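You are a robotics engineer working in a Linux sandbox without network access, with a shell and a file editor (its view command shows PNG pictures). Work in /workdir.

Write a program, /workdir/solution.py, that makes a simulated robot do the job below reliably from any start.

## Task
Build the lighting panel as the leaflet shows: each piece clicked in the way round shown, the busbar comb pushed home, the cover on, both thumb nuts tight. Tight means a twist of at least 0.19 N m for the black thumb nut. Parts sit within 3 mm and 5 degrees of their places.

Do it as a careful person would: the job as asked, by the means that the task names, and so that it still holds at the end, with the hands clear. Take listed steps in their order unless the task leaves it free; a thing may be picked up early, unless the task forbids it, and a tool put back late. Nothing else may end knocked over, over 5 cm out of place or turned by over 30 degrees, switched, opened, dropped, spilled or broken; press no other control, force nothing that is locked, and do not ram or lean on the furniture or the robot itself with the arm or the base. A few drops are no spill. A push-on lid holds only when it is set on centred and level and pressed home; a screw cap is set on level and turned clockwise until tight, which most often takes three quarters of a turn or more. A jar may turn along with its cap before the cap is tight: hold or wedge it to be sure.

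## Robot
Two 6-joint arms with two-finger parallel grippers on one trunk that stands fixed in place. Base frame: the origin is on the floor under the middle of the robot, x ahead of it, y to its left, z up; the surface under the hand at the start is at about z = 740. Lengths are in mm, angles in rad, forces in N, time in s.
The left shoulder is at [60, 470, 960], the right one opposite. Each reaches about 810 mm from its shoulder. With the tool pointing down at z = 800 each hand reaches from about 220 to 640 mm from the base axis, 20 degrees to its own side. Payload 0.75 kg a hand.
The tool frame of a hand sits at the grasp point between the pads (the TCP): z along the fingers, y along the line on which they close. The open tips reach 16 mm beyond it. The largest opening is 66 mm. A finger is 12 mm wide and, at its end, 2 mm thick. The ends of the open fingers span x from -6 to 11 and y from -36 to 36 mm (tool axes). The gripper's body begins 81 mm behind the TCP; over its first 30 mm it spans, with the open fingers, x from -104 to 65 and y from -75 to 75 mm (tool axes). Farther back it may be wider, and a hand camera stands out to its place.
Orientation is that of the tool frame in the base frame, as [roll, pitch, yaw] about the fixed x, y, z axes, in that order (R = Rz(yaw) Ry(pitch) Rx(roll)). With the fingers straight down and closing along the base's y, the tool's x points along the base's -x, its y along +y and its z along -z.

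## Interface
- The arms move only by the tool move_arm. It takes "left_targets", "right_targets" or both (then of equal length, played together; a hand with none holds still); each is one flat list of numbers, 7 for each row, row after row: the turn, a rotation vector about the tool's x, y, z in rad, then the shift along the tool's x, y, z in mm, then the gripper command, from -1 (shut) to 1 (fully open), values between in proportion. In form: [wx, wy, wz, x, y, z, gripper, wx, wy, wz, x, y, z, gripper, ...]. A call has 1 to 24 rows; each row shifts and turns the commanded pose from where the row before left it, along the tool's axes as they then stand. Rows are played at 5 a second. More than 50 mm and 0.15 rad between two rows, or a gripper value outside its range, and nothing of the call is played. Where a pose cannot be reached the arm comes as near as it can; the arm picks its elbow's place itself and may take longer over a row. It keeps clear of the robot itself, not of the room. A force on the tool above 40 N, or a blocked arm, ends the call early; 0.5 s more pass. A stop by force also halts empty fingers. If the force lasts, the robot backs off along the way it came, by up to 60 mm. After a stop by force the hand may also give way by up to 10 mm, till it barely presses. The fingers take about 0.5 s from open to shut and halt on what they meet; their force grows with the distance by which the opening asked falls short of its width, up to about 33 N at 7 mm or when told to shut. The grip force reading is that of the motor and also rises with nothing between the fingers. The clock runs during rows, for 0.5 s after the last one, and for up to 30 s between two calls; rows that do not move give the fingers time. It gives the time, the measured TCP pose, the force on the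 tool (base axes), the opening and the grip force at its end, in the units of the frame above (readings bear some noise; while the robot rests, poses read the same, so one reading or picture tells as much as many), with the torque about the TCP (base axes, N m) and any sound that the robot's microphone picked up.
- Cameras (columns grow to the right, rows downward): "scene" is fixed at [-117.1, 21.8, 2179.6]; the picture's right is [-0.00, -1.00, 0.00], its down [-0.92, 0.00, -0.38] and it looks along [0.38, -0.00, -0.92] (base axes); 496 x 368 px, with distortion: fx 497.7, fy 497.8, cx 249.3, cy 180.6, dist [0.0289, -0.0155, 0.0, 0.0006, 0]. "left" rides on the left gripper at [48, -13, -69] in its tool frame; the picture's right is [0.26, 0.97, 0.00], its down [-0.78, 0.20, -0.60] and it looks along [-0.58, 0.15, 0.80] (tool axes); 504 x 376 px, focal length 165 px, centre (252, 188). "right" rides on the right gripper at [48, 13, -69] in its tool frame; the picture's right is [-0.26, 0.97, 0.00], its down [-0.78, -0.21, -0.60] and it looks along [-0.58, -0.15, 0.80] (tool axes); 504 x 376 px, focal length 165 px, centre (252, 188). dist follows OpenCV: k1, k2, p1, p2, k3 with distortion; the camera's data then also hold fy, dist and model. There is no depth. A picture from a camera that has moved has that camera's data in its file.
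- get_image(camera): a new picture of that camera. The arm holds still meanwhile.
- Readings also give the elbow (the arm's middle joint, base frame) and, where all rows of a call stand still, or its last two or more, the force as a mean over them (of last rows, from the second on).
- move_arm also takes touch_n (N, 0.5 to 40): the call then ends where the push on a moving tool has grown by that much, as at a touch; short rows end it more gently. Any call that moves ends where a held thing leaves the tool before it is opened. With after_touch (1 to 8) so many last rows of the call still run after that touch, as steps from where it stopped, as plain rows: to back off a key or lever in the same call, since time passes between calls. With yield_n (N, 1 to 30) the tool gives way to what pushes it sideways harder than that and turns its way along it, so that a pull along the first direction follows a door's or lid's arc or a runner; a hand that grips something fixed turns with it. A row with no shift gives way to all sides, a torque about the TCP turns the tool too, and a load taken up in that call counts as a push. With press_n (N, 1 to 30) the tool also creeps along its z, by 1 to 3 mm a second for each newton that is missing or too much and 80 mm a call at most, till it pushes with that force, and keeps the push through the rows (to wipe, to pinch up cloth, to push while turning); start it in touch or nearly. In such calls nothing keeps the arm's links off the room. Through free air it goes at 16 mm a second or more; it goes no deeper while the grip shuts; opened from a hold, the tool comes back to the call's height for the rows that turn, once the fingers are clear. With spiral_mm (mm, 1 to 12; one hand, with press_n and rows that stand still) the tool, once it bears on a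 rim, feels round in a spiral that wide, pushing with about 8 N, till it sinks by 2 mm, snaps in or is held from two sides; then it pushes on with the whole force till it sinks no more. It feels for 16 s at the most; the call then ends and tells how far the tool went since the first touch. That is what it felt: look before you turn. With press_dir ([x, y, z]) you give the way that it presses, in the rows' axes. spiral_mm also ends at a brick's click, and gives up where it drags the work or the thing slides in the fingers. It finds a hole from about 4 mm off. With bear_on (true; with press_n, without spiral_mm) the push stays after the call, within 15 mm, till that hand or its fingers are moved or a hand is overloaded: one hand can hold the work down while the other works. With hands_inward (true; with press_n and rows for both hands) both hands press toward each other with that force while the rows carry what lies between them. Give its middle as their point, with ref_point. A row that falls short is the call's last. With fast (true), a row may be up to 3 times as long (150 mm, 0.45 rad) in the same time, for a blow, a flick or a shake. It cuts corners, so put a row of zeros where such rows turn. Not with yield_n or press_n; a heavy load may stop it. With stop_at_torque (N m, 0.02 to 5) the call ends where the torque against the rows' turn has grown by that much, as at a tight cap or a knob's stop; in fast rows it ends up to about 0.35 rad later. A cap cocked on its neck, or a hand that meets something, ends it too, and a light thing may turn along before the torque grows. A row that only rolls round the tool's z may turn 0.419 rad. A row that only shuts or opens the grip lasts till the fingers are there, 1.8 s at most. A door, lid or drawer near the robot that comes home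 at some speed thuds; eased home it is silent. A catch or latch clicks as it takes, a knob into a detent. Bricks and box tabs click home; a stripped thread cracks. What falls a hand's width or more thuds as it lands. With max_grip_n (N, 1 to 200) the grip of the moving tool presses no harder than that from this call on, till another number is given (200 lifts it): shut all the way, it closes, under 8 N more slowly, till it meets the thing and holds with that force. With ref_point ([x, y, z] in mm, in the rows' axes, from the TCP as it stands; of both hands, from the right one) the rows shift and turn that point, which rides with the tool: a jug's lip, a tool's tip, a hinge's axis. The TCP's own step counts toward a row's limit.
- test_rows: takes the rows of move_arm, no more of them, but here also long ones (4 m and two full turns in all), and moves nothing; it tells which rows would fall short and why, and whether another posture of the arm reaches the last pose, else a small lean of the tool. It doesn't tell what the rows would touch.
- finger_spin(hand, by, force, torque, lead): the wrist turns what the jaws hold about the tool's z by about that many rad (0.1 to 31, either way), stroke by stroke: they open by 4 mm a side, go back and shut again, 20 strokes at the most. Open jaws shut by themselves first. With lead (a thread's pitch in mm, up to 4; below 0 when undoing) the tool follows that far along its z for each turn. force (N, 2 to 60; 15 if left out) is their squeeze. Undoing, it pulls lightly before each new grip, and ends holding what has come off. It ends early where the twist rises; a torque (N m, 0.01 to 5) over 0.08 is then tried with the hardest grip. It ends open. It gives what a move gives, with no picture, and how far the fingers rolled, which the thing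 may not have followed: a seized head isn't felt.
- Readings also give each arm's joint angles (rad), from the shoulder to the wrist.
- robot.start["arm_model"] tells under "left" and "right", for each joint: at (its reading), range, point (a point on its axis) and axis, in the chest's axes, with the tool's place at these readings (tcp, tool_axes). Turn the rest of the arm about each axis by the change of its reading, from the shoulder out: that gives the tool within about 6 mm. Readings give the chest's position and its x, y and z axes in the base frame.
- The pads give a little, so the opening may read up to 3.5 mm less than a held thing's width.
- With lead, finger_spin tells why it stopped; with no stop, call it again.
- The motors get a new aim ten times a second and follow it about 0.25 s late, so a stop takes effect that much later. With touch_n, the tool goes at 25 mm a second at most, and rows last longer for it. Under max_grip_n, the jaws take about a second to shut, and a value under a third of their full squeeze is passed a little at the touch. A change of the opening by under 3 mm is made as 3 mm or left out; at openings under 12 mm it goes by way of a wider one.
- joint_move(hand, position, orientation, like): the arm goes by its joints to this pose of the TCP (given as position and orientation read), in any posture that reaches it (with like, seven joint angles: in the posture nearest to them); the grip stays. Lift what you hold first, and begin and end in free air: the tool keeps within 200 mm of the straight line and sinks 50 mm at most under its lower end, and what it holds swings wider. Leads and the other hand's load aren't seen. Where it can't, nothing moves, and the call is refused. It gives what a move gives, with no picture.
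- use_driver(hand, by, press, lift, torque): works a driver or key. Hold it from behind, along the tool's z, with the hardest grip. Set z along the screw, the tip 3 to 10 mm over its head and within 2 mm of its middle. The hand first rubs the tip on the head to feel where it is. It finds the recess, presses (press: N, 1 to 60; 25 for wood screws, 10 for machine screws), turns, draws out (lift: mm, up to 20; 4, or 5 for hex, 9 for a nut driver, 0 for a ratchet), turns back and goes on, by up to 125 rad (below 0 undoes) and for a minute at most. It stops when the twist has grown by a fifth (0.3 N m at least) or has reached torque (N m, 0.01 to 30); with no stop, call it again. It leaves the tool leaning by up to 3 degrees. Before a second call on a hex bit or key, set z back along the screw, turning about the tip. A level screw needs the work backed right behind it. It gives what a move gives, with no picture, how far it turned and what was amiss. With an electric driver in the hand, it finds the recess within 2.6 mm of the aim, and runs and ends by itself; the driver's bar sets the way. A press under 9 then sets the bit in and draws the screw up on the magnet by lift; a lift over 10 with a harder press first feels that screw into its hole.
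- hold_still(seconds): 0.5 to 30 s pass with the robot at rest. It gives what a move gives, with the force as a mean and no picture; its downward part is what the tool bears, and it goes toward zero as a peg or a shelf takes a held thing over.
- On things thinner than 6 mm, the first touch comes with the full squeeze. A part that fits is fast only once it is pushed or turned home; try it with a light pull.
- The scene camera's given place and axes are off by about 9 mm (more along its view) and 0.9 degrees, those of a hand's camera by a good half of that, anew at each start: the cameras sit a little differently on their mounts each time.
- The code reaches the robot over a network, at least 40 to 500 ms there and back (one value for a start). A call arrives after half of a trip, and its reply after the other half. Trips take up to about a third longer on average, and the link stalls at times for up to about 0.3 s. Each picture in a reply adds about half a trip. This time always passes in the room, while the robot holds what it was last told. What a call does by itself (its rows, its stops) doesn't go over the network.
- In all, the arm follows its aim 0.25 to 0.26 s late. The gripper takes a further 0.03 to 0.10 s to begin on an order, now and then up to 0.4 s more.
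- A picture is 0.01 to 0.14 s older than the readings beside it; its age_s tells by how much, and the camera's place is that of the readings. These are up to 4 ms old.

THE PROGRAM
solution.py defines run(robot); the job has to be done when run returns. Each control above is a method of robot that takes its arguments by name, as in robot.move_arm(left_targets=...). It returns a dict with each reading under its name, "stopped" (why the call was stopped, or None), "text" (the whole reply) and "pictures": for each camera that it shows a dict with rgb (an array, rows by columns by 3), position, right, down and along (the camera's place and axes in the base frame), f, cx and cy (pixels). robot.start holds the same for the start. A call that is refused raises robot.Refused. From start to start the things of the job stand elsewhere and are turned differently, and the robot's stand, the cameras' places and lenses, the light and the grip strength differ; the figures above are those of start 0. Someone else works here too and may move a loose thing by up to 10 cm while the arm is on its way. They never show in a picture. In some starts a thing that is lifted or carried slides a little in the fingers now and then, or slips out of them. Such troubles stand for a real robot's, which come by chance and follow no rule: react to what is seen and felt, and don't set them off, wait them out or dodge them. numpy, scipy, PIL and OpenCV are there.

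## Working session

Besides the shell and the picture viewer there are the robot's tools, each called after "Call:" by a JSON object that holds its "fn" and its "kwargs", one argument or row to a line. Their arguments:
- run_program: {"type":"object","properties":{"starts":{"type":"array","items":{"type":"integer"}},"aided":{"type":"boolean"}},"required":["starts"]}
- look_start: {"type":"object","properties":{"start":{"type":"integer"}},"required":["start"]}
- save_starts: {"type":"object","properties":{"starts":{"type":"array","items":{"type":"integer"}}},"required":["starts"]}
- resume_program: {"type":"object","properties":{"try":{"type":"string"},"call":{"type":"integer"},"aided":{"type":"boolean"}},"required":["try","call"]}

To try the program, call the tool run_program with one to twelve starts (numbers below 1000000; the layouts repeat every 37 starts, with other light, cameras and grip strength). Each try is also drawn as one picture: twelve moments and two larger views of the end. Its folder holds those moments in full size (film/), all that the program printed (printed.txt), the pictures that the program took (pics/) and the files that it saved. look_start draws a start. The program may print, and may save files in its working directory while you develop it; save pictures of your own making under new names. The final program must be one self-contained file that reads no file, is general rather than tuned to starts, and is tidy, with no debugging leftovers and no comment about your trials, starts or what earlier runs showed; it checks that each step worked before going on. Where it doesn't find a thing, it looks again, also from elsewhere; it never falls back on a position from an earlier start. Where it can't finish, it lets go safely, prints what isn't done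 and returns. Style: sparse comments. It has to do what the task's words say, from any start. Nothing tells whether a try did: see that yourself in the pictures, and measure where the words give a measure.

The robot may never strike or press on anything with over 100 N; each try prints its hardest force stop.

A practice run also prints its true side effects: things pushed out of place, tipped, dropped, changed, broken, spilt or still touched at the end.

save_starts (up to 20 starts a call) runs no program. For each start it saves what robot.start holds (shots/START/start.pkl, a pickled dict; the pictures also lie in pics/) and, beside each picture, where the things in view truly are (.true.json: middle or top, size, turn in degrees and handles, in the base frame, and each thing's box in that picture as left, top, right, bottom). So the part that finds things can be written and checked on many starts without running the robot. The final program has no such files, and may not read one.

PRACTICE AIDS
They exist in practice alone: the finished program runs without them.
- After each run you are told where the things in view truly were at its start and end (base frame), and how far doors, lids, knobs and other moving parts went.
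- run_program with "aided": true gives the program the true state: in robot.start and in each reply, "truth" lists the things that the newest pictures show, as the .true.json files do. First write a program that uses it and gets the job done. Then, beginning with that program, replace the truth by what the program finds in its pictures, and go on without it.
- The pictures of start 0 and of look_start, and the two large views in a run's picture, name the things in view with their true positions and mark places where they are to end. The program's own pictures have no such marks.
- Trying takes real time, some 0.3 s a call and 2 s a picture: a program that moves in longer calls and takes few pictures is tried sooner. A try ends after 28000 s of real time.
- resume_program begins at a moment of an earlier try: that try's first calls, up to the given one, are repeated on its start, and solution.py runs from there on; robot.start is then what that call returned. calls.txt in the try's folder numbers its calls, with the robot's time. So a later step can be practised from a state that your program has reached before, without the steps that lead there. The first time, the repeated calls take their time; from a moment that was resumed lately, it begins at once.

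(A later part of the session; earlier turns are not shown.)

```bash
cd /workdir && sed -n 560,1060p final.py
```

```text
def on_finger(pts, width, side):
    return (pts + Y * width / 2) * [1, side, 1]


def finger_points():
    z = np.array([15.4, 12, 8, 4, 0, -5, -10, -16, -23, -30, -38, -46, -55, -65, -75])
    x0, x1, y0, y1 = (np.interp(-z, [-15.4, 20, 45, 60, 81], v) for v in
                      ([-1.5, -14.5, -23, -26, -22], [8.6, 16, 23, 25, 22], [0, 3.5, 6, 7, 7], [2.6, 17.4, 28, 31, 30]))
    return np.concatenate([np.c_[x0 + a * (x1 - x0), y0 + b * (y1 - y0), z] for a in (0, 0.5, 1) for b in (0, 1)])


FINGER = finger_points()
PALM = Shape([(-25, 20, -75, 75, -100, -81, BLACK), (-104, -58, -23, 23, -136, -97, BLACK),
              (-60, -15, -23, 23, -145, -100, BLACK), (18, 66, -26, 26, -98, -72, BLACK), (-32, 32, -32, 32, -220, -115, BLACK)])
PALM_POINTS = skin(PALM, 16)
TIP = np.array([3.0, 0, 15.4])
BERTH = np.r_[np.tile(np.interp(-FINGER[:, 2], [-15.4, 10, 60], [0, 1.5, 4]), 2), np.full(len(PALM_POINTS), 7.0)]


def hand_points(width):
    return np.vstack([on_finger(FINGER, width, -1), on_finger(FINGER, width, 1), PALM_POINTS])


def hide_fingers(view, mount, width):
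    for side, hull in itertools.product(BOTH, (BLADE, HEEL)):
        q = apply(inv(mount), on_finger(hull, width, side))
        px = q[:, :2] / np.maximum(q[:, 2:], 2) * view.f + view.centre
        cv2.fillConvexPoly(view.hidden, cv2.convexHull(np.rint(px).astype(np.int32)), 1)
    view.hidden = cv2.dilate(view.hidden, np.ones((5, 5), np.uint8))


def find_mount(shots, nominal):
    """The camera's pose in the tool frame, from the fingers' outlines in (picture, opening) pairs."""
    views = [(View(picture, nominal), width) for picture, width in shots]
    for view, _ in views:
        view.grey = cv2.GaussianBlur(view.raw.mean(2), (0, 0), 0.6)

    def drawn(view, width, side, x):
        view.pose = twisted(nominal, x, nominal[:3, 3])
        a, b = np.swapaxes(view.project(on_finger(OUTLINE, width, side))[0], 0, 1)
        way = (b - a) / np.linalg.norm(b - a, axis=1)[:, None]
        normal = way @ [[0, 1], [-1, 0]]
        inside = view.project(on_finger(np.array([3.0, 8, -15]), width, side))[0]
        return a, b, normal * -np.sign(((inside - a) * normal).sum(1))[:, None]

    def measure(x, reach):
        found, offsets = [], np.arange(-reach - 3, reach + 2.1, 0.5)
        for (view, width), side in itertools.product(views, BOTH):
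            for k, (a, b, normal) in enumerate(zip(*drawn(view, width, side, x))):
                length = norm(b - a)
                s = np.arange(max(3, length - 90) if k == 0 else 3, length - 2.5, 1.5 if k == 2 else 5)
                if len(s) and (k == 0 or width / 2 - side * view.pose[1, 3] > 9):
                    px = a + s[:, None] * (b - a) / length
                    grey = view.sample(px[:, None] + offsets[:, None] * normal, view.grey)
                    slope = (grey[:, 6:] - grey[:, 2:-4]) * (grey[:, :-6] < 75)
                    i, j = np.arange(len(s)), np.clip(slope.argmax(1), 1, slope.shape[1] - 2)
                    bend = np.minimum(slope[i, j - 1] - 2 * slope[i, j] + slope[i, j + 1], -1e-3)
                    at = offsets[j + 4] + np.clip(0.25 * (slope[i, j - 1] - slope[i, j + 1]) / bend, -0.5, 0.5)
                    found.append((view, width, side, k, (px + at[:, None] * normal)[(slope[i, j] > 25) & view.free(px, 3)]))
        return found

    def misses(x, found):
        lines = [drawn(view, width, side, x) for view, width, side, _, _ in found]
        return np.concatenate([(px - a[k]) @ normal[k] for (*_, k, px), (a, _, normal) in zip(found, lines)])

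    x, prior = np.zeros(6), np.linalg.inv(spread(4, 0.35))
    for reach, scale in ((30, 14), (22, 9), (12, 5), (8, 3), (5, 2), (3, 1), (3, 0.7)):
        found = measure(x, reach)
        for _ in range(4):
            r = misses(x, found)
            J = np.array([(misses(x + d * 1e-4, found) - r) * 1e4 for d in np.eye(6)]).T
            w = 4 / (1 + (r / scale) ** 2) ** 2
            x = x - np.linalg.solve(J.T @ (J * w[:, None]) + prior, J.T @ (w * r) + prior @ x)
    return twisted(nominal, x, nominal[:3, 3]), int((np.abs(misses(x, found)) < 0.8).sum())


def camera_pose(picture):
    R = np.array([picture['right'], picture['down'], picture['along']], float).T
    return frame(Rotation.from_matrix(R).as_matrix(), picture['position'])


def usual_mount(side):
    R = np.array([[0.2562 * side, 0.9666, 0], [-0.7757, 0.2056 * side, -0.5966], [-0.5767, 0.1529 * side, 0.8025]]).T
    return frame(Rotation.from_matrix(R).as_matrix(), (47.7, -12.65 * side, -69.3))


# ---------------------------------------------------------------- arms

UPPER, FORE, WRIST, CRANK = 300.0, 300.0, 199.8, 59.55
LOW = np.array([-2.6, -1.6, 0.24, -2.9, 0.13, -2.9])
HIGH = np.array([2.6, 1.21, 2.9, 2.9, 2.13, 2.9])
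STIFFNESS = np.array([73, 260, 225, 54, 65, 22]) * 1000


def about_y(a):
    c, s, o = np.cos(a), np.sin(a), np.zeros_like(a)
    return np.stack([c, o, s, o, o + 1, o, -s, o, c], -1).reshape(*np.shape(a), 3, 3)


def about_z(a):
    c, s, o = np.cos(a), np.sin(a), np.zeros_like(a)
    return np.stack([c, -s, o, s, c, o, o, o, o + 1], -1).reshape(*np.shape(a), 3, 3)


def forward(shoulder, q):
    """Tool poses for rows of joint angles."""
    q = np.moveaxis(np.asarray(q, float), -1, 0)
    upper = about_z(q[0]) @ about_y(q[1])
    fore = upper @ about_y(q[2])
    M = np.zeros((*q.shape[1:], 4, 4))
    M[..., :3, :3] = fore @ about_z(q[3]) @ about_y(q[4]) @ about_z(q[5])
    M[..., :3, 3] = shoulder + upper @ [CRANK, 0, UPPER] + fore[..., 2] * FORE + M[..., :3, 2] * WRIST
    M[..., 3, 3] = 1
    return M


def inverse(shoulder, M):
    """Joint angles for tool poses, elbow up, and the distance from the shoulder to the wrist."""
    w = M[..., :3, 3] - WRIST * M[..., :3, 2] - shoulder
    span, upper, bend = np.linalg.norm(w, axis=-1), np.hypot(CRANK, UPPER), np.arctan2(CRANK, UPPER)
    waist = np.arctan2(w[..., 1], w[..., 0])
    elbow = np.arccos(np.clip((span ** 2 - upper ** 2 - FORE ** 2) / (2 * upper * FORE), -1, 1))
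    lean = np.arctan2(np.hypot(w[..., 0], w[..., 1]), w[..., 2]) - np.arctan2(FORE * np.sin(elbow), upper + FORE * np.cos(elbow))
    R = np.swapaxes(about_z(waist) @ about_y(lean + elbow), -1, -2) @ M[..., :3, :3]
    return np.stack([waist, lean - bend, elbow + bend, np.arctan2(R[..., 1, 2], R[..., 0, 2]),
                     np.arccos(np.clip(R[..., 2, 2], -1, 1)), np.arctan2(R[..., 2, 1], -R[..., 2, 0])], -1), span


def between(A, B, step=8.0, turn=0.05):
    """Poses along the straight way from A to B, without A."""
    t = gap(A, B)
    n = int(max(norm(t[:3]) / step, norm(t[3:]) / turn)) + 1
    return np.array([twisted(A, t * k / n, A[:3, 3]) for k in range(1, n + 1)])


def off_stand(M):
    """Room between the hand and the plate that the arms stand on."""
    balls = np.array([(0, -35, 0, 15), (0, 35, 0, 15), (0, -55, -70, 27), (0, 55, -70, 27), (42, 0, -85, 33),
                      (-80, 0, -117, 46), (0, 0, -190, 42)])
    return ((spanned(M, balls[:, :3])[..., ::2] - [165, 847]).max(-1) - balls[:, 3]).min(-1)


class Trouble(Exception):
    """A step did not work out."""


class Changed(Trouble):
    """Things are not as the plan took them to be."""


class Arm:
    """One arm. Poses and angles are true ones, that is readings plus offset; read and aim are in the motors' terms."""

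    def __init__(self, robot, hand, listen):
        self.robot, self.hand, self.listen = robot, hand, listen
        self.side = 1 if hand == 'left' else -1
        self.shoulder = np.array([60.0, 470.0 * self.side, 960.0])
        self.offset, self.root = np.zeros(6), self.shoulder
        self.note(robot.start)
        self.aim, self.grip, self.adrift, self.played = self.commanded(self.read), 1.0, True, 0
        self.learnt, self.known = np.zeros((2, 6)), np.zeros((2, 6), bool)
        self.load = self.hold = self.taken = self.span = self.misfit = None
        self.home = np.array([-1.6 * self.side, -0.4, 1.8, 0, 1.7, 0])

    def note(self, reply):
        h = self.hand
        if h + '_position' in reply:
            self.told = frame(Rotation.from_euler('xyz', reply[h + '_orientation']).as_matrix(), reply[h + '_position'])
            self.read = inverse(self.shoulder, self.told)[0]
            self.width = reply.get(h + '_width', getattr(self, 'width', 66.0))
            self.force = np.array(reply.get(h + '_ft_force', np.zeros(3)))

    @property
    def q(self):
        return self.read + self.offset

    @property
    def pose(self):
        return self.place(self.q)

    @property
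    def away(self):
        return np.abs(self.q - self.home).max() > 0.05

    @property
    def emptied(self):
        return self.load is not None and not self.span[0] < self.width < self.span[1]

    def place(self, q):
        return forward(self.root, q)

    def solve(self, M):
        return inverse(self.root, M)[0]

    def hide(self, view):
        """Marks the pixels that this arm covers."""
        q, tool = self.q, self.pose
        elbow = self.root + about_z(q[0]) @ about_y(q[1]) @ [CRANK, 0, UPPER]
        joints = [self.root - Z * 130, self.root, elbow, *apply(tool, [Z * -WRIST, Z * -100, Z * 15])]
        radii = np.array([100, 65, 65, 55, 110, 50])
        s = np.arange(0, 5.01, 0.125)
        balls = np.array([np.interp(s, range(6), c) for c in np.transpose(joints)]).T - view.pose[:3, 3]
        rays = view.rays(np.mgrid[3:view.size[1]:6, 3:view.size[0]:6].reshape(2, -1)[::-1].T)
        along = np.maximum(rays @ balls.T, 0) / np.linalg.norm(rays, axis=1)[:, None]
        covered = ((balls ** 2).sum(1) - along ** 2 < np.interp(s, range(6), radii) ** 2).any(1)
        view.hidden |= cv2.resize(np.uint8(covered).reshape(len(range(3, view.size[1], 6)), -1), view.hidden.shape[::-1])

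    def room(self, M):
        """How far the poses lie within the arm's reach and joint ranges, roughly in mm."""
        q, span = inverse(self.root, M)
        q = q - self.offset
        ranges = (np.minimum(q - LOW, HIGH - q) * [100, 300, 300, 100, 100, 100]).min(-1)
        return np.min([ranges, 601 - span, span - 200, off_stand(M)], axis=0)

    def raised(self, q, rise, reach=600):
        """These joint angles with the wrist lifted, and drawn in to a reach or to where the arm's own ends."""
        if not rise:
            return q
        M = shifted(self.place(q), Z * rise)
        wrist = M[:3, 3] - WRIST * M[:3, 2] - self.root
        level = min(norm(wrist[:2]), reach, np.sqrt(max(598 ** 2 - wrist[2] ** 2, 0)))
        M[:2, 3] += unit(wrist[:2]) * level - wrist[:2]
        lifted = self.solve(M)
        lifted = lifted if np.abs(lifted - q).max() < 1 else np.r_[lifted[:3], q[3:]]
        return np.clip(lifted, LOW + self.offset, HIGH + self.offset)

    def commanded(self, angles):
        return forward(self.shoulder, angles)

    def lead(self, angles, way):
        """By how much the aim must lead joints that travel this way (-1 to 1), for their friction and sag."""
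        fore = about_y(angles[1] + angles[2])
        axes = np.array([fore[:, 2], (fore @ about_z(angles[3]))[:, 1]])
        tool = fore @ about_z(angles[3]) @ about_y(angles[4])[:, 2]
        reach = np.sin(angles[1] + 0.2) + fore[0, 2] + 0.5 * tool[0]
        sag = np.r_[0, 0.1 + 0.66 * reach, 0.52, axes @ np.cross(Z, tool) * [0.4, 0.25] - [0, 0.08], 0]
        band = np.array([0.2, 0.2 + 0.28 * reach, 0.34, 0.1, 0.1, 0.24])
        return (band * way - sag) * DEG + self.learnt[0] * (1 - way) / 2 + self.learnt[1] * (1 + way) / 2

    def learn(self, travel):
        """Notes the lag of joints that have just travelled, or that lag more than was thought possible."""
        lag = inverse(self.shoulder, self.aim)[0] - self.read
        for k, way in enumerate(BOTH):
            news = np.clip(lag - self.lead(self.read, way * np.ones(6)), -0.012, 0.012)
            shown = (travel * way > 0) | (news * way > 0)
            self.learnt[k] += news * shown * np.where(self.known[k], 0.6, 1)
            self.learnt[1 - k] += news * shown * ~self.known.any(0)
            self.known[k] |= shown

    def rows(self, aims):
        rows, A = [], self.aim
        for goal in aims:
            for B in between(A, goal, 48, 0.145):
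                step = np.r_[rotvec(A[:3, :3].T @ B[:3, :3]), (B - A)[:3, 3] @ A[:3, :3]]
                rows.append(([*np.where(np.abs(step) < 1e-9, 0, step), self.grip], B))
                A = B
        return rows

    def play(self, aims, rest=3, **options):
        """Plays commanded poses and lets the joints come to rest."""
        rows = self.rows([*aims, *[aims[-1]] * rest])
        for k in range(0, len(rows), 24):
            some, before = rows[k:k + 24], self.aim
            reply = self.robot.move_arm(**{self.hand + '_targets': [float(v) for row, _ in some for v in row]}, **options)
            self.listen(reply)
            self.aim, self.played = some[-1][1], self.played + sum(any(row[:6]) for row, _ in some)
            why = reply['stopped'] or ('out of reach' if 'out of reach' in reply['text'] else None)
            if why:
                way = np.concatenate([between(A, B, 0.5) for A, B in itertools.pairwise([before] + [B for _, B in some])])
                on_line = way[np.linalg.norm(way[:, :3, 3] - self.told[:3, 3], axis=1).argmin()]
                self.aim, self.adrift = on_line if 'line' in why else self.told, True
                if 'left the tool' in why:
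                    self.span = 0, 0
                if not self.emptied:
                    raise Trouble('the %s arm was stopped: %s' % (self.hand, why))
            if self.emptied:
                raise Changed('the %s slipped' % self.load.kind.name)

    def follow(self, path, pace=1.0, force=np.zeros(3), **options):
        """Travels through these joint angles, easing in and out; the fingertips may push with a force meanwhile."""
        self.learnt[:], self.known[:] = 0, False
        path = np.vstack([self.q, path]) - self.offset
        legs = [np.linspace(a, b, 2 + int(np.abs(b - a).max() / 0.02))[:-1] for a, b in itertools.pairwise(path)]
        path = np.vstack([*legs, path[-1]])
        poses = self.commanded(path)
        cost = np.maximum(np.linalg.norm(np.diff(poses[:, :3, 3], axis=0), axis=1) / 36,
                          np.linalg.norm(np.diff(poses[:, :3, :3], axis=0), axis=(1, 2)) / 0.17)
        along = np.r_[0, np.cumsum(cost + 1e-9)] / pace
        marks = [along[-1]]
        while True:
            step = min(1.0, 0.15 + 0.8 * (along[-1] - marks[-1]), 0.3 + 0.5 * marks[-1])
            if marks[-1] - step < 0.05:
                break
            marks.append(marks[-1] - step)
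        stops = np.array([np.interp(marks[::-1], along, joint) for joint in path.T]).T
        way, last, aims = np.zeros(6), self.read, []
        for angles in stops:
            moved = np.abs(angles - last) > 0.1 * DEG
            way, last = np.where(moved, np.sign(angles - last), way), np.where(moved, angles, last)
            aims.append(angles + self.lead(angles, way) + self.winding(angles + self.offset, TIP, force))
        self.play(self.commanded(aims), **options)
        self.learn(way * (np.abs(path[-1] - path[max(0, len(path) - 8)]) > DEG))

    def nudge(self, goal, point, **options):
        """One plain shift that takes a point of the tool to the goal, allowing for the play of the joints."""
        before, aim = self.read, self.aim
        low, high = self.lead(before, -np.ones(6)), self.lead(before, np.ones(6))
        for _ in range(90):
            angles = inverse(self.shoulder, aim)[0]
            miss = goal - apply(self.place(np.clip(before, angles - high, angles - low) + self.offset), point)
            if norm(miss) < 0.15:
                break
            aim = shifted(aim, unit(miss) * max(0.2, 0.5 * norm(miss)))
        self.play(between(self.aim, aim, 12), **options)
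        self.learn((self.read - before) * (np.abs(self.read - before) > 0.12 * DEG))

    def settle(self, M, point=(0, 0, 0), within=(1.0, 1.0, 1.0), tries=5, **options):
        """Steps until a point that rides with the tool is in place."""
        goal = apply(M, point)
        for _ in range(tries):
            if norm((goal - apply(self.pose, point)) / within) < 1:
                break
            self.nudge(goal, point, **options)

    def square(self, M, point):
        """Turns the tool about one of its points to the attitude of M, if it has strayed from that."""
        turn = gap(self.pose, M) * np.repeat([0, 1], 3)
        if norm(turn) > 1.5 * DEG:
            self.play([twisted(self.aim, turn, apply(self.aim, point))], rest=1)

    def winding(self, q, point, force):
        J = (self.place(q + np.eye(6) * 1e-5) - self.place(q)) @ np.r_[point, 1] * 1e5
        return np.asarray(force) @ J[:, :3].T / STIFFNESS

    def bear(self, M, point, forces, **options):
        """Winds the soft joints up so that a point of the tool, held at M, pushes with these forces in turn."""
        q, windings = self.solve(M) - self.offset, self.winding(self.solve(M), point, forces)
        self.learnt[:], self.known[:] = 0, False
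        self.play(self.commanded([q + self.lead(q, np.clip(w / (0.1 * DEG), -1, 1)) + w for w in windings]), **options)

    def relax(self):
        """Unwinds the joints where they stand."""
        self.bear(self.pose, TIP, [np.zeros(3)], rest=1)

    def line(self, M, pace=0.5, **options):
        self.follow(self.solve(between(self.pose, M)), pace, **options)

    def push(self, shift, step=10, **options):
        """Shifts the commanded pose as it stands."""
        self.play(between(self.aim, shifted(self.aim, shift), step), **options)

    def jaws(self, width, **options):
        self.grip = float(np.clip(width / 33 - 1, -1, 1))
        self.play([self.aim], **options)

    def roll(self, by, step=0.2):
        """Rolls about the tool's z and gives the torque against it at the end."""
        n = int(abs(by) / step) + 1
        rows = [0, 0, float(by) / n, 0, 0, 0, self.grip] * n + [0, 0, 0, 0, 0, 0, self.grip] * 2
        reply = self.robot.move_arm(**{self.hand + '_targets': rows})
        self.listen(reply)
        self.aim, self.played = self.aim @ frame(rot(Z * by)), self.played + n
        if reply['stopped']:
            self.aim, self.adrift = self.told, True
            raise Trouble('the %s arm was stopped: %s' % (self.hand, reply['stopped']))
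        return -self.told[:3, 2] @ reply[self.hand + '_torque']

    def anchor(self):
        """Makes the commanded pose, which strays a little with each row, a known one again; for free air only."""
        if self.adrift or self.played > 100 and not self.load:
            q = self.raised(self.q, 3) - self.offset
            M = self.commanded(q + self.lead(q, np.zeros(6)))
            like = np.array([q[0], q[1], 0, q[2], q[3], q[4], q[5]]) * [-self.side, 1, 1, 1, -self.side, 1, -self.side]
            with contextlib.suppress(self.robot.Refused):
                self.listen(self.robot.joint_move(hand=self.hand, position=M[:3, 3].tolist(), like=like.tolist(),
                                                  orientation=Rotation.from_matrix(M[:3, :3]).as_euler('xyz').tolist()))
                self.aim, self.adrift, self.played = M, False, 0


# ---------------------------------------------------------------- calibration

DOWN = np.diag([-1.0, 1, -1])


def upright(x, y, yaw):
    return frame(rot(Z * yaw), (x, y, TABLE))


def plan_view(view, z=TABLE, cell=3.0):
    """The picture laid flat on the bench: colours, whether each cell is in view, and the cells' places."""
    places = np.moveaxis(np.mgrid[150:950:cell, -850:850:cell], 0, -1)
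    px, depth = view.project(np.dstack([places, np.full(places.shape[:2], z)]))
    return view.sample(px), view.free(px) & (depth > 0), places


def white_balance(view):
    """Gains that give the bench its usual colour."""
    rgb, seen, places = plan_view(view, cell=8.0)
    rgb = rgb[seen & (places[..., 0] > 250) & (places[..., 0] < 750) & (np.abs(places[..., 1]) < 600)]
    if len(rgb) < 50:
        return None
    rgb = rgb[rgb.sum(1) > 0.75 * np.percentile(rgb.sum(1), 75)]
    warmth = np.log((rgb[:, 0] + 1) / (rgb[:, 2] + 1))
    return WOOD / np.median(rgb[warmth > np.percentile(warmth, 70) - 0.15], axis=0)


class Survey:
    """Least squares for the offsets of the joints and shoulders and the base's pose, from sightings of the base."""

    SIGMA = np.r_[np.tile(np.r_[np.array([0.8, 0.4, 0.5, 2.5, 2.5, 3]) * DEG, 4, 4, 2], 2), 200, 200, 0.5]

    def __init__(self, arms, mounts):
        self.arms, self.mounts, self.sightings = arms, mounts, []
        self.start = np.r_[np.zeros(18), 430, 0, -np.pi / 2]
        self.x, self.cov = self.start.copy(), np.diag(self.SIGMA ** 2)

    @property
    def base(self):
        return upright(*self.x[18:])

    def camera(self, hand, angles, x=None):
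        x = (self.x if x is None else x)[9 * HANDS.index(hand):]
        return forward(self.arms[hand].shoulder + x[6:9], angles + x[:6]) @ self.mounts[hand]

    def miss(self, hand, angles, seen, x):
        return gap(upright(*x[18:]), self.camera(hand, angles, x) @ seen, BASE.centre)

    def slope(self, *sighting):
        r = self.miss(*sighting, self.x)
        return r, np.array([(self.miss(*sighting, self.x + d) - r) * 1e5 for d in np.eye(len(self.x)) * 1e-5]).T

    def play(self, view):
        """What the model leaves out, as a covariance of the base's apparent pose."""
        A = carry(view.pose[:3, 3], apply(self.base, BASE.centre))
        return A @ spread(1.0, 0.25) @ A.T

    def doubt(self, view):
        _, J = self.slope(view.hand, view.angles, inv(view.pose) @ self.base)
        return J @ self.cov @ J.T + self.play(view)

    def add(self, view, fit):
        noise = np.linalg.inv(fit.info / 4 + np.linalg.inv(spread(100, 30))) + self.play(view)
        self.sightings.append(((view.hand, view.angles, inv(view.pose) @ fit.pose), np.linalg.inv(noise)))
        for again in range(4):
            H = np.diag(self.SIGMA ** -2)
            g = H @ (self.x - self.start)
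            for sighting, W in self.sightings:
                r, J = self.slope(*sighting)
                W = W / (1 + (r @ W @ r / 40 if again > 1 else 0))
                H, g = H + J.T @ W @ J, g + J.T @ W @ r
            self.cov = np.linalg.inv(H)
            self.x = self.x - self.cov @ g
        for k, hand in enumerate(HANDS):
            arm = self.arms[hand]
            arm.offset, arm.root = self.x[9 * k:9 * k + 6], arm.shoulder + self.x[9 * k + 6:9 * k + 9]


def find_base(view):
    """The dark tray on the bench."""
    rgb, seen, places = plan_view(view, TABLE + 10)
    dark = (rgb[..., 0] < 140) & (rgb[..., 0] < 1.15 * rgb[..., 2] + 5) & seen & (places[..., 0] > 260)
    score = 2.2 * cv2.blur(dark.astype(np.float32), (95, 65)) - cv2.blur(dark.astype(np.float32), (125, 95))
    middle = places.reshape(-1, 2)[(score * (places[..., 0] < 700)).argmax()]
    guesses = sweep(view, BASE, [upright(*middle, a * DEG) for a in range(-130, -49, 4)], 40)
    fits = [Fit(view, BASE, pose, spread((6, 6, 15), (2, 2, 2.5))) for _, pose in guesses]
    return max((f for f in fits if f.share > 0.35 and f.support > 120), key=lambda f: f.support, default=None)


def attitudes(tilts=(0, 15, 30, 45), yaws=12):
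    """Tool orientations that point more or less down."""
    leans = [rot(tilt * DEG * np.array([np.cos(a), np.sin(a), 0]))
             for tilt in tilts for a in np.arange(8 if tilt else 1) * np.pi / 4]
    return np.array([lean @ rot(Z * 2 * np.pi * k / yaws) @ DOWN for lean in leans for k in range(yaws)])


def viewpoints(mount, target, distance, Rs, rise=0.5):
    """Tool poses from which the camera shows the target clear of the fingers."""
    M = np.tile(np.eye(4), (len(Rs), 1, 1))
    M[:, :3, :3] = Rs
    M[:, :3, 3] = target - Rs @ apply(mount, distance * unit([0, -rise, 1]))
    return M


# ---------------------------------------------------------------- finding things

COARSE = 2.6
ON_BENCH = spread((4, 4, 1.2), (0.4, 0.4, 3))
LEAFLET = Shape([(-222, 222, -8, 6, 0, 316, WHITE)])
FAMILY = {kind: (kind,) for kind, _ in STEPS} | {
    kind: family for family in ((MAIN, TRIP, TIMER), (GREEN_BREAKER, YELLOW_BREAKER, BLUE_BREAKER)) for kind in family}
BODIES = [TIMER, YELLOW_BREAKER, BLANK]
CLUES = [(WHITE, 45, 0.3, [COVER]), (WHITE, 9, 0.3, BODIES), (BLUE, 6, 0.15, [NEUTRAL, BLUE_BREAKER]),
         (GREEN, 6, 0.15, [EARTH, GREEN_BREAKER]), (YELLOW, 6, 0.15, [YELLOW_BREAKER]), (BLACK, 7, 0.3, [STOP, NUT]),
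         (COPPER, 9, 0.02, [COMB])]


class Thing:
    """A loose part; votes hold the evidence for each of its variants, grain that of its best picture."""

    def __init__(self, kind, pose):
```

```bash
cd /workdir && sed -n 1060,1520p final.py
```

```text
    def __init__(self, kind, pose):
        self.kind, self.pose, self.spare = kind, pose, False
        self.votes, self.grain, self.looks = np.zeros(len(variants(kind, pose))).reshape(len(FAMILY[kind]), -1), np.inf, 0

    @property
    def shape(self):
        return self.kind.shape

    @property
    def middle(self):
        return apply(self.pose, self.shape.centre)

    @property
    def margin(self):
        return np.inf if self.votes.size < 2 else np.diff(np.sort(self.votes.ravel()))[-1]

    @property
    def doubt(self):
        lies_flat = (norm(self.pose - settled(self.kind, self.pose)) < 1e-3
                     and apply(self.pose, self.shape.corners)[:, 2].min() < TABLE + 1)
        return ON_BENCH if lies_flat else spread(3, 3)

    def claim(self, views, others):
        """How well the thing explains the views."""
        fit = Fit(views[0], self.shape, self.pose, self.doubt, others)
        poses = self.pose, settled(self.kind, fit.pose)
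        return fit.share * max(0, *(weigh(views, self.shape, pose, others).gain for pose in poses))

    def vote(self, view, others, close=False):
        """Adds the evidence of a view's colours, and of its edges if it is a close one."""
        if self.margin < (np.inf if close else 1500):
            votes = [weigh([view], kind.shape, pose, others, 5000).gain
                     + (25 * Fit(view, kind.shape, pose, spread(0.5, 0.5), others).support if close else 0)
                     for kind, pose in variants(self.kind, self.pose)]
            self.votes += np.reshape(votes, self.votes.shape)

    def become(self, kind):
        """Takes a kind of its family, the way round that has the most votes."""
        self.kind, votes = kind, self.votes[FAMILY[kind].index(kind)]
        if votes[-1] > votes[0] + 25:
            self.pose, self.votes = self.pose @ kind.mistakes[0], self.votes[:, ::-1].copy()


def likeness(seen, colour):
    """How well hues agree with colours, from 0 to 1."""
    want = hues(np.asarray(colour, np.float32))
    vivid = np.maximum(np.hypot(want[..., 1] - 0.15, 2 * want[..., 2]) - 0.25, 0)
    bright, warm, green = np.moveaxis(seen - want, -1, 0)
    warm = warm / (np.where(warm < 0, 0.11, 0.065) + 0.3 * vivid + 0.18 * np.clip(4.8 - want[..., 0], 0, 1))
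    return np.exp(-0.5 * ((bright / np.where(bright < 0, 0.5, 0.35)) ** 2 + warm ** 2 + (green / (0.04 + 0.15 * vivid)) ** 2))


def explained(seen, colour, owner):
    """How well hues agree with what the rays meet; the bench has planks of several shades."""
    bright, warm, green = np.moveaxis(seen, -1, 0)
    warm = warm - np.clip(warm, 0.28 + 0.3 * np.clip(5.05 - bright, 0, 0.3), 0.55)
    bench = np.exp(-0.5 * ((np.minimum(bright - 4.9, 0) / 0.45) ** 2 + (np.maximum(bright - 5.3, 0) / 0.12) ** 2
                           + (warm / 0.05) ** 2 + ((green - 0.02) / 0.04) ** 2))
    return np.where(owner < 0, 0.85 * bench, likeness(seen, colour))


def patch(view, shape, pose, count):
    """Points over what a view shows of a shape: pixels, depths, colours and the area that each stands for."""
    box, depth = view.project(apply(pose, shape.corners))
    lo, hi = np.clip([box.min(0), box.max(0)], -150, view.size + 149)
    pitch = max(1.0, np.sqrt(np.prod(hi - lo) / count))
    px = np.mgrid[lo[0] + pitch / 2:hi[0]:pitch, lo[1] + pitch / 2:hi[1]:pitch].reshape(2, -1).T
    depth, colour, owner = cast([(shape, pose)], view.pose[:3, 3], view.rays(px[:len(px) * (depth.max() > 0)]))
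    k = np.flatnonzero(owner == 0)
    return px[k], depth[k], colour[k], pitch * pitch


Weight = collections.namedtuple('Weight', 'gain agreement lead shown')


def weigh(views, shape, pose, others, count=800):
    """The pixels that a shape explains better than the other things do. Per pixel in view, how well and how much better
    it explains them. The share of it that is in view."""
    own = rival = seen = whole = 1e-6
    for view in views:
        px, depth, colour, area = patch(view, shape, pose, count)
        behind, *backdrop = cast(others, view.pose[:3, 3], view.rays(px))
        hue, shown = view.sample(px, view.hue), area * (view.free(px, 0) & (behind > depth - 3))
        own, rival = own + likeness(hue, colour) @ shown, rival + explained(hue, *backdrop) @ shown
        seen, whole = seen + shown.sum(), whole + area * len(px) + 1
    return Weight(own - rival, own / seen, (own - rival) / seen, seen / whole)


class Backdrop:
    """The depth of the known things in a view, and how well they and the bare bench explain each pixel."""

    def __init__(self, view, things):
        grid = np.moveaxis(np.mgrid[0.5:view.size[1]:2, 0.5:view.size[0]:2][::-1], 0, -1)
        depth, colour, owner = (cv2.resize(np.float32(v).reshape(*grid.shape[:2], -1), view.hidden.shape[::-1], interpolation=0)
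                                for v in cast(things, view.pose[:3, 3], view.rays(grid.reshape(-1, 2))))
        self.view, self.depth = view, depth
        self.like = np.float32(explained(view.hue, colour, owner))
        self.covered = cv2.dilate(np.uint8(owner >= 0), np.ones((5, 5), np.uint8)) > 0

    def gains(self, px, depth, colour):
        """How much better these colours explain the pixels."""
        seen = self.view.free(px, 0) & (self.view.sample(px, self.depth) > depth - 8)
        return (likeness(self.view.sample(px, self.view.hue), colour) - self.view.sample(px, self.like)) * seen

    def slide(self, shape, pose, shifts):
        """The gains of a shape at a pose after each of these shifts."""
        view = self.view
        px, depth, colour, area = patch(view, shape, pose, 220)
        pts = view.pose[:3, 3] + view.rays(px) * depth[:, None]
        return self.gains(*view.project(pts + shifts[:, None]), colour).sum(1) * area


def find_leaflet(sightings):
    """The leaflet's pose in the base's frame, by its print; sightings are (view, the base's pose in it)."""
    x, z = np.mgrid[-204:205:12, 8:301:12].reshape(2, -1)
    ink = 0.35 * (np.abs((x + 70) % 134 - 67) < 46) * (np.abs((z - 8) % 88 - 44) < 27) * (z < 270)
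    ink = ink * np.where((x < -70) & (z > 180), 3, 1) + 0.45 * (x < 24) * (z > 280)
    pts, best = np.c_[x, 0 * x, z], np.array([0.0, 250, 0])

    def match(view, poses):
        px, depth = view.project(spanned(poses, pts))
        seen = view.free(px) & (depth > 0)
        count = seen.sum(1) + 1e-6
        a, b = (seen * (v - (seen * v).sum(1)[:, None] / count[:, None]) for v in (-view.sample(px, view.hue[..., 0]), ink))
        return np.sqrt(count) * (a * b).sum(1) / np.sqrt((a * a).sum(1) * (b * b).sum(1) + 1)

    for reach, step in (((144, 80, 12), (16, 16, 4)), ((18, 24, 4), (6, 6, 2))):
        tries = best + np.array(list(itertools.product(*[range(-r, r + 1, s) for r, s in zip(reach, step)])))
        poses = np.array([frame(rot(Z * a * DEG) @ rot(X * -0.5), (x, y, 0)) for x, y, a in tries])
        score = np.concatenate([sum(match(view, base @ some) for view, base in sightings) for some in np.array_split(poses, 12)])
        best = tries[score.argmax()]
    return poses[score.argmax()]


def colour_cast(views, base):
    """Gains that would give the base its known colours."""
    misses = []
    for view in views:
        px, _, colour, _ = patch(view, BASE, base, 3000)
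        misses.append((hues(colour) - view.sample(px, view.hue))[view.free(px) & (colour[:, 0] > 100)])
    return np.exp(1.12 * np.linalg.solve(HUE, np.median(np.vstack([np.zeros(3), *misses]), axis=0)))


def settled(kind, pose):
    """The nearest pose in which a part lies flat on the bench, unless it leans or lies on something else."""
    k, middle = np.abs(pose[2, :3]).argmax(), apply(pose, kind.shape.centre)
    up = pose[:3, k] * np.sign(pose[2, k])
    flat = kind.resting(rot(np.cross(up, Z) * np.arccos(min(up[2], 1)) / max(norm(up[:2]), 1e-9)) @ pose[:3, :3], middle)
    return flat if middle[2] - apply(flat, kind.shape.centre)[2] < 5 and up[2] > np.cos(5 * DEG) else pose


def variants(kind, pose):
    """The parts that share a body with this one, each both ways round."""
    return [(other, pose @ turn) for other in FAMILY[kind] for turn in (np.eye(4), *kind.mistakes)]


def plausible(kind, share, weight, slack=1.0):
    lead = weight.lead + max(share - kind.clarity, 0) * (slack < 0.7)
    return share > kind.clarity * slack and weight.agreement > 0.4 * slack and lead > 0.2 * (slack - 0.9)


def disc(radius, steps=7):
    grid = np.mgrid[-steps:steps + 1, -steps:steps + 1, 0:1].reshape(3, -1).T * radius / steps
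    return grid[np.linalg.norm(grid, axis=1) < 1.05 * radius]


def guesses(backdrop, px, kinds):
    """Kinds and rough poses on the bench that may explain a pixel and what lies round it."""
    found = []
    for kind in kinds:
        shifts = disc(0.7 * kind.shape.radius + 5)
        for R in kind.rests[:2]:
            middle = backdrop.view.on_plane(px, apply(kind.resting(R, X), kind.shape.centre)[2])[0]
            turns = (0,) if kind is NUT else range(0, 180 if R is FLAT[0] and len(kind.turns) > 1 else 360, 15)
            poses = [kind.resting(rot(Z * a * DEG) @ R, middle) for a in turns]
            gains = np.array([backdrop.slide(kind.shape, pose, shifts) for pose in poses])
            best = gains.max(1)
            peaks = np.flatnonzero((best >= np.roll(best, 1)) & (best >= np.roll(best, -1)))
            found += [(best[k], kind, shifted(poses[k], shifts[gains[k].argmax()])) for k in peaks[np.argsort(-best[peaks])[:2]]]
    most = max(gain for gain, _, _ in found)
    return [(kind, pose) for gain, kind, pose in found if gain > 0.5 * most or kind is COMB]


def tumbles(kind):
    """Orientations all round, with those on a face among them."""
    if kind is NUT:
        ups = [(np.sin(a), 0, np.cos(a)) for a in np.arange(0, 181, 15) * DEG]
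    else:
        ups = [(np.sin(a) * np.cos(b), np.sin(a) * np.sin(b), np.cos(a))
               for a in np.arange(0, 41 if kind is COVER else 181, 18) * DEG
               for b in np.linspace(0, 2 * np.pi, max(1, 4 * round(5 * np.sin(a))), False) if b < 6.28 / len(kind.turns)]
    tilts = [Rotation.align_vectors([Z], [up])[0].as_matrix() for up in ups]
    return [rot(Z * a * DEG) @ R for R in tilts for a in range(0, 360, 18)]


class Relief:
    """The heights of the things round a place."""

    def __init__(self, things, middle, radius):
        self.corner, steps = middle[:2] - radius, np.arange(0, 2 * radius, 2.0)
        xs, ys = np.meshgrid(steps + self.corner[0], steps + self.corner[1], indexing='ij')
        self.places = np.dstack([xs, ys, np.zeros_like(xs)])
        eye = np.r_[middle[:2], 2e4]
        depth = cast(things, eye, (self.places.reshape(-1, 3) - eye) / 2e4)[0]
        self.places[..., 2] = cv2.dilate(2e4 - depth.reshape(len(steps), -1), np.ones((2, 2)))

    def drop(self, pts, shifts):
        """Sets the heights of level shifts so that the points come to lie on the things."""
        i, j = (np.clip((pts[:, k] + shifts[:, k, None] - self.corner[k]) / 2, 0, len(self.places) - 1).astype(int)
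                for k in (0, 1))
        return np.c_[shifts[:, :2], (self.places[i, j, 2] - pts[:, 2]).max(1)]


def fallen_guesses(kind, backdrops, relief, middle):
    """Rough poses, any way up, in which a part would lie near a place and explain the views."""
    pts, shifts, found = skin(kind.shape, max(5, kind.shape.radius / 15)), disc(0.5 * kind.shape.radius + 8, 5), []
    for R in tumbles(kind):
        pose = frame(R, middle - R @ kind.shape.centre)
        lower = apply(pose, pts)
        moves = relief.drop(lower[lower[:, 2] < middle[2] + 3], shifts)
        found.append((backdrops[0].slide(kind.shape, pose, moves), pose, moves))
    found = sorted(found, key=lambda f: -f[0].max())[:max(100, len(found) // 5)]
    found = [(gains + sum(b.slide(kind.shape, pose, moves) for b in backdrops[1:]), pose, moves) for gains, pose, moves in found]
    poses = [shifted(pose, moves[gains.argmax()]) for gains, pose, moves in sorted(found, key=lambda f: -f[0].max())]
    flat = [pose for pose in poses if np.abs(pose[2, :3]).max() > 0.999]
    return poses[:14] + flat[:8]


def fit_all(views, shape, pose, cov, others):
    """The pose that suits several views, and the mean share of its edges that they show."""
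    for _ in range(2):
        fits = []
        for view in views:
            fits.append(Fit(view, shape, pose, cov, others))
            if fits[-1].share > 0.25:
                pose, cov = fits[-1].pose, np.linalg.inv(np.linalg.inv(cov) + fits[-1].info / 4) + spread(1.0, 0.7)
    return pose, np.average([fit.share for fit in fits], weights=[fit.edges.weight.sum() + 1e-6 for fit in fits])


def lookalikes(thing, view):
    """Other kinds and poses that would show much the same outline."""
    kind, pose, found = thing.kind, thing.pose, []
    if thing.doubt is not ON_BENCH or kind in (NUT, COVER):
        return []
    if len(FAMILY[kind]) == 1:
        turned = twisted(pose, np.r_[0, 0, 0, Z * np.pi], apply(pose, (kind.shape.lo[0] + kind.shape.hi[0]) / 2))
        found += [(kind, turned)] * int(kind is COMB or pose[2, 2] < 0.9)
        found += [(kind, pose @ frame(p=X * x)) for x in (-36, -18, 18, 36) if kind is COMB]
    others = [other for other in BODIES if other not in FAMILY[kind]]
    for other in others if len(others) < len(BODIES) and abs(pose[2, 1]) < 0.1 else ():
        own, half = kind.shape.hi[0, 0], other.shape.hi[0, 0]
        if abs(pose[2, 0]) < 0.9:
            found += [(other, pose @ frame(p=X * x)) for x in {own - half, half - own}]
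        else:
            top = view.project(thing.middle + Z * own)[0]
            found.append((other, other.resting(pose[:3, :3], view.on_plane(top, TABLE + 2 * half)[0])))
    return found


def clash(kind, pose, things):
    """Whether a part would lie within other things; the leaflet's place is known only roughly."""
    things = [(shape, at @ frame(p=Y * 25 * (shape is LEAFLET))) for shape, at in things]
    return clearance(apply(pose, kind.flesh)[None], 0.0, things, 0)[0] < -3


# ---------------------------------------------------------------- what is on the bench

def clearance(pts, berth, things, floor=TABLE):
    """For each row of points, the least room left to the things and the bench, up to 20 mm."""
    room = np.minimum(pts[..., 2] - floor, 20 + berth)
    lo, hi = pts.min((0, 1)) - 20, pts.max((0, 1)) + 20
    for shape, pose in things:
        box = apply(pose, shape.corners)
        if (box.min(0) < hi).all() and (box.max(0) > lo).all():
            local = (pts - pose[:3, 3]) @ pose[:3, :3]
            near = ((local > shape.bounds[0] - 15) & (local < shape.bounds[1] + 15)).all(-1)
            if near.any():
                room[near] = np.minimum(room[near], shape.distance(local[near]))
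    return (room - berth).min(-1)


class Bench:
    """The arms, the cameras and all that is known of the things."""

    def __init__(self, robot):
        self.robot = robot
        self.arms = {hand: Arm(robot, hand, self.listen) for hand in HANDS}
        self.mounts = {hand: find_mount([(robot.start['pictures'][hand], arm.width)], usual_mount(arm.side))[0]
                       for hand, arm in self.arms.items()}
        self.survey = Survey(self.arms, self.mounts)
        self.gains, self.heard, self.clicks, self.floor, self.lost, self.time = {}, '', 0, TABLE + 85, [], 0.0
        self.panel, self.leaflet, self.lid, self.loose, self.fitted, self.used = BASE, None, None, [], [], None

    def listen(self, reply):
        self.heard, self.time = self.heard + reply['text'], reply['time_s']
        self.clicks += reply['text'].count('snap') - reply['text'].count('pop')
        for arm in self.arms.values():
            arm.note(reply)
            if arm.load:
                arm.load.pose = arm.pose @ arm.hold

    @property
    def clicked(self):
        return self.heard.rfind('snap') > self.heard.rfind('pop')

    def other(self, arm):
        return self.arms[HANDS[arm.side > 0]]

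    def scenery(self, *skip):
        base = self.survey.base
        fixed = [] if self.leaflet is None else [(self.panel, base), (LEAFLET, base @ self.leaflet)]
        fixed += [] if self.lid is None else [(COVER.shape, base @ self.lid)]
        return fixed + [(t.shape, t.pose) for t in self.loose if t not in skip]

    def picture(self, arm, picture=None):
        hand = arm.hand
        picture = picture or self.robot.get_image(camera=hand)['pictures'][hand]
        view = View(picture, self.survey.camera(hand, arm.read), hand, arm.read)
        hide_fingers(view, self.mounts[hand], arm.width)
        self.other(arm).hide(view)
        if self.gains.get(hand) is None:
            self.gains[hand] = white_balance(view)
        if self.gains[hand] is not None:
            view.balance(self.gains[hand])
        return view

    def room(self, arm, M, width=None, skip=(), load=True):
        """Room that the hand, and what it holds, has at these poses."""
        things = self.scenery(arm.load, *skip) + [(PALM, self.other(arm).pose)]
        room = clearance(spanned(M, hand_points(arm.width if width is None else width)), BERTH, things, self.floor)
        if arm.load and load:
            room = np.minimum(room, clearance(spanned(M @ arm.hold, arm.load.kind.skin), 0.0, things))
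        return np.minimum(room, off_stand(M) + 10)

    def within(self, place):
        """How far a place lies inside the part of the bench that things stood on."""
        return cv2.pointPolygonTest(self.used, place[:2].tolist(), True)

    def free_places(self, thing):
        """Spots with room for a thing, each with a cost for near neighbours."""
        grid = np.mgrid[250:661:15, -560:561:15].reshape(2, -1).T.astype(float)
        room = np.array([300.0 * (self.within(p) > 0.6 * thing.shape.radius) for p in grid])
        for shape, pose in self.scenery(thing):
            hull = cv2.convexHull(apply(pose, shape.corners)[:, :2].astype(np.float32))
            room = np.minimum(room, [-cv2.pointPolygonTest(hull, p, True) for p in grid.tolist()])
        room -= thing.shape.radius
        places = []
        for k in np.argsort(np.linalg.norm(grid - [330, 0], axis=1) - 5 * np.minimum(room, 40)):
            if room[k] > 6 and len(places) < 18 and all(norm(grid[k] - p[:2]) > 65 for p, _ in places):
                places.append((np.r_[grid[k], TABLE], 0.8 * np.exp(-room[k] / 20)))
        if COVER in self.fitted:
            places += [(apply(self.survey.base, (x, y, 54)), 1.0)
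                       for x, y in ((-95, -62), (95, -62), (-60, 60), (0, 60), (60, 60))]
        return places

    def travel(self, arm, goal):
        """Goes to these joint angles, by a higher or nearer way where that is needed."""
        arm.anchor()
        ends = arm.place(np.array([arm.q, goal]))
        least = self.room(arm, ends) - 1
        ways = []
        for reach, rise in itertools.product((600, 470, 370, 280), (0, 40, 80, 130, 200)):
            way = [arm.q, arm.raised(arm.q, rise, reach), arm.raised(goal, rise, reach), goal]
            path = np.vstack([np.linspace(a, b, 2 + int(np.abs(b - a).max() / 0.04)) for a, b in itertools.pairwise(way)])
            M = arm.place(path)
            need = np.min([np.linalg.norm(M[:, :3, 3] - end[:3, 3], axis=1) * 0.1 + r for end, r in zip(ends, least)], axis=0)
            ways.append(((self.room(arm, M) - np.minimum(need, 12)).min(), way[1:]))
            if ways[-1][0] >= 0:
                break
        spare, way = max(ways, key=lambda w: w[0])
        if spare < -10:
            raise Trouble('no free way for the %s arm' % arm.hand)
        arm.follow(way)

    def park(self, *arms):
        for arm in arms or self.arms.values():
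            if arm.away:
                self.travel(arm, arm.home)

    def go_and_look(self, arm, target, distance, rank=0, side=np.zeros(3)):
        """Takes a picture of a place from a free pose near the one that the arm is in, if possible from that side."""
        M = viewpoints(self.mounts[arm.hand], target, distance, attitudes())
        M = M[arm.room(M) > 3]
        q = arm.solve(M)
        cost = np.abs(q - arm.q) @ [1, 1, 1, 0.4, 0.4, 0.3] + 6 * (1 + M[:, 2, 2]) + 8 * M[:, :3, 2] @ side
        free = (k for k in np.roll(np.argsort(cost), -7 * rank)[:90] if self.room(arm, M[k:k + 1])[0] > 12)
        for k in itertools.islice(free, 1):
            self.park(self.other(arm))
            self.travel(arm, q[k])
            return self.picture(arm)
        return None

    def calibrate(self):
        """Finds the base and the leaflet, and the errors of the joints' readings from views of the base."""
        views = [self.picture(arm, self.robot.start['pictures'][hand]) for hand, arm in self.arms.items()]
        seen = [(view, fit.pose) for view in views if (fit := self.sight_base(view, True))]
        scene = View(self.robot.start['pictures']['scene'], camera_pose(self.robot.start['pictures']['scene']))
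        scene.balance(white_balance(scene))
        for arm, y in itertools.product(self.arms.values(), (0, 150, -100)):
            view = None if seen else self.go_and_look(arm, np.array([400, y * arm.side, TABLE]), 360)
            seen += [(view, fit.pose)] if view and (fit := self.sight_base(view, True)) else []
        if not seen:
            raise Trouble('the base was not found')
        seen += [(scene, fit.pose)] if (fit := find_base(scene)) else []
        self.leaflet = find_leaflet(seen)
        for arm in self.arms.values():
            for k, (distance, rank) in enumerate(((330, 0), (300, 4), (240, 8), (260, 12), (220, 2))):
                view = self.go_and_look(arm, apply(self.survey.base, Z * 10), distance, rank)
                seen += [(view, fit.pose)] if view and (fit := self.sight_base(view, k < 2)) else []
        self.leaflet = find_leaflet(seen)
        views = [view for view, _ in seen if view.hand]
        for view in views:
            view.pose = self.survey.camera(view.hand, view.angles)
        for hand in HANDS:
            own = [view for view in views if view.hand == hand]
            self.gains[hand] = self.gains[hand] * colour_cast(own, self.survey.base)
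            for view in own:
                view.balance(self.gains[hand])
        return views

    def sight_base(self, view, afresh=False):
        """Fits the base in a view and refines the survey by it."""
        fits = [find_base(view)] if afresh else []
        if self.survey.sightings:
            fits.append(Fit(view, self.panel, self.survey.base, self.survey.doubt(view), self.scenery()[1:]))
        fit = max((f for f in fits if f and f.share > 0.33), key=lambda f: f.support, default=None)
        if fit:
            self.survey.add(view, fit)
        return fit

    def short(self, kind):
        """How many parts with the body of this kind are not accounted for."""
        kinds = self.fitted + [thing.kind for thing in self.loose]
        return sum(k in FAMILY[kind] for k, _ in STEPS) - sum(k in FAMILY[kind] for k in kinds)

    def wanted(self, kind):
        """Whether to look for such a part; one too many is allowed, as a known one may have been moved."""
        return self.short(kind) > -any(t.kind in FAMILY[kind] and kind is not COVER for t in self.loose)

    def sort_out(self, family):
        """Shares the kinds of a family that are still to be fitted out among its things, by their votes."""
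        things = [t for t in self.loose if t.kind in family]
        slots = [family.index(kind) for kind, _ in STEPS[len(self.fitted):] if kind in family]
        votes = [t.votes.max(1) - t.votes.max() + 25 * (np.array(family) == t.kind) for t in things]
        votes = np.reshape(votes, (-1, len(family)))
        given = dict(zip(*linear_sum_assignment(-votes[:, slots])))
        for i, thing in enumerate(things):
            thing.spare = i not in given
            thing.become(family[votes[i].argmax() if thing.spare else slots[given[i]]])

    def observe(self, view, earlier=(), discover=True):
        """Brings what is known of the loose things up to date with a view."""
        held = [arm.load for arm in self.arms.values()]
        for thing in list(self.loose):
            if thing in self.loose and thing not in held and view.grain(thing.middle) < COARSE:
                self.check(thing, view, earlier)
        if discover and any(self.short(kind) > 0 for kind in FAMILY):
            self.discover(view, earlier)
        for family in set(FAMILY.values()):
            self.sort_out(family)
```

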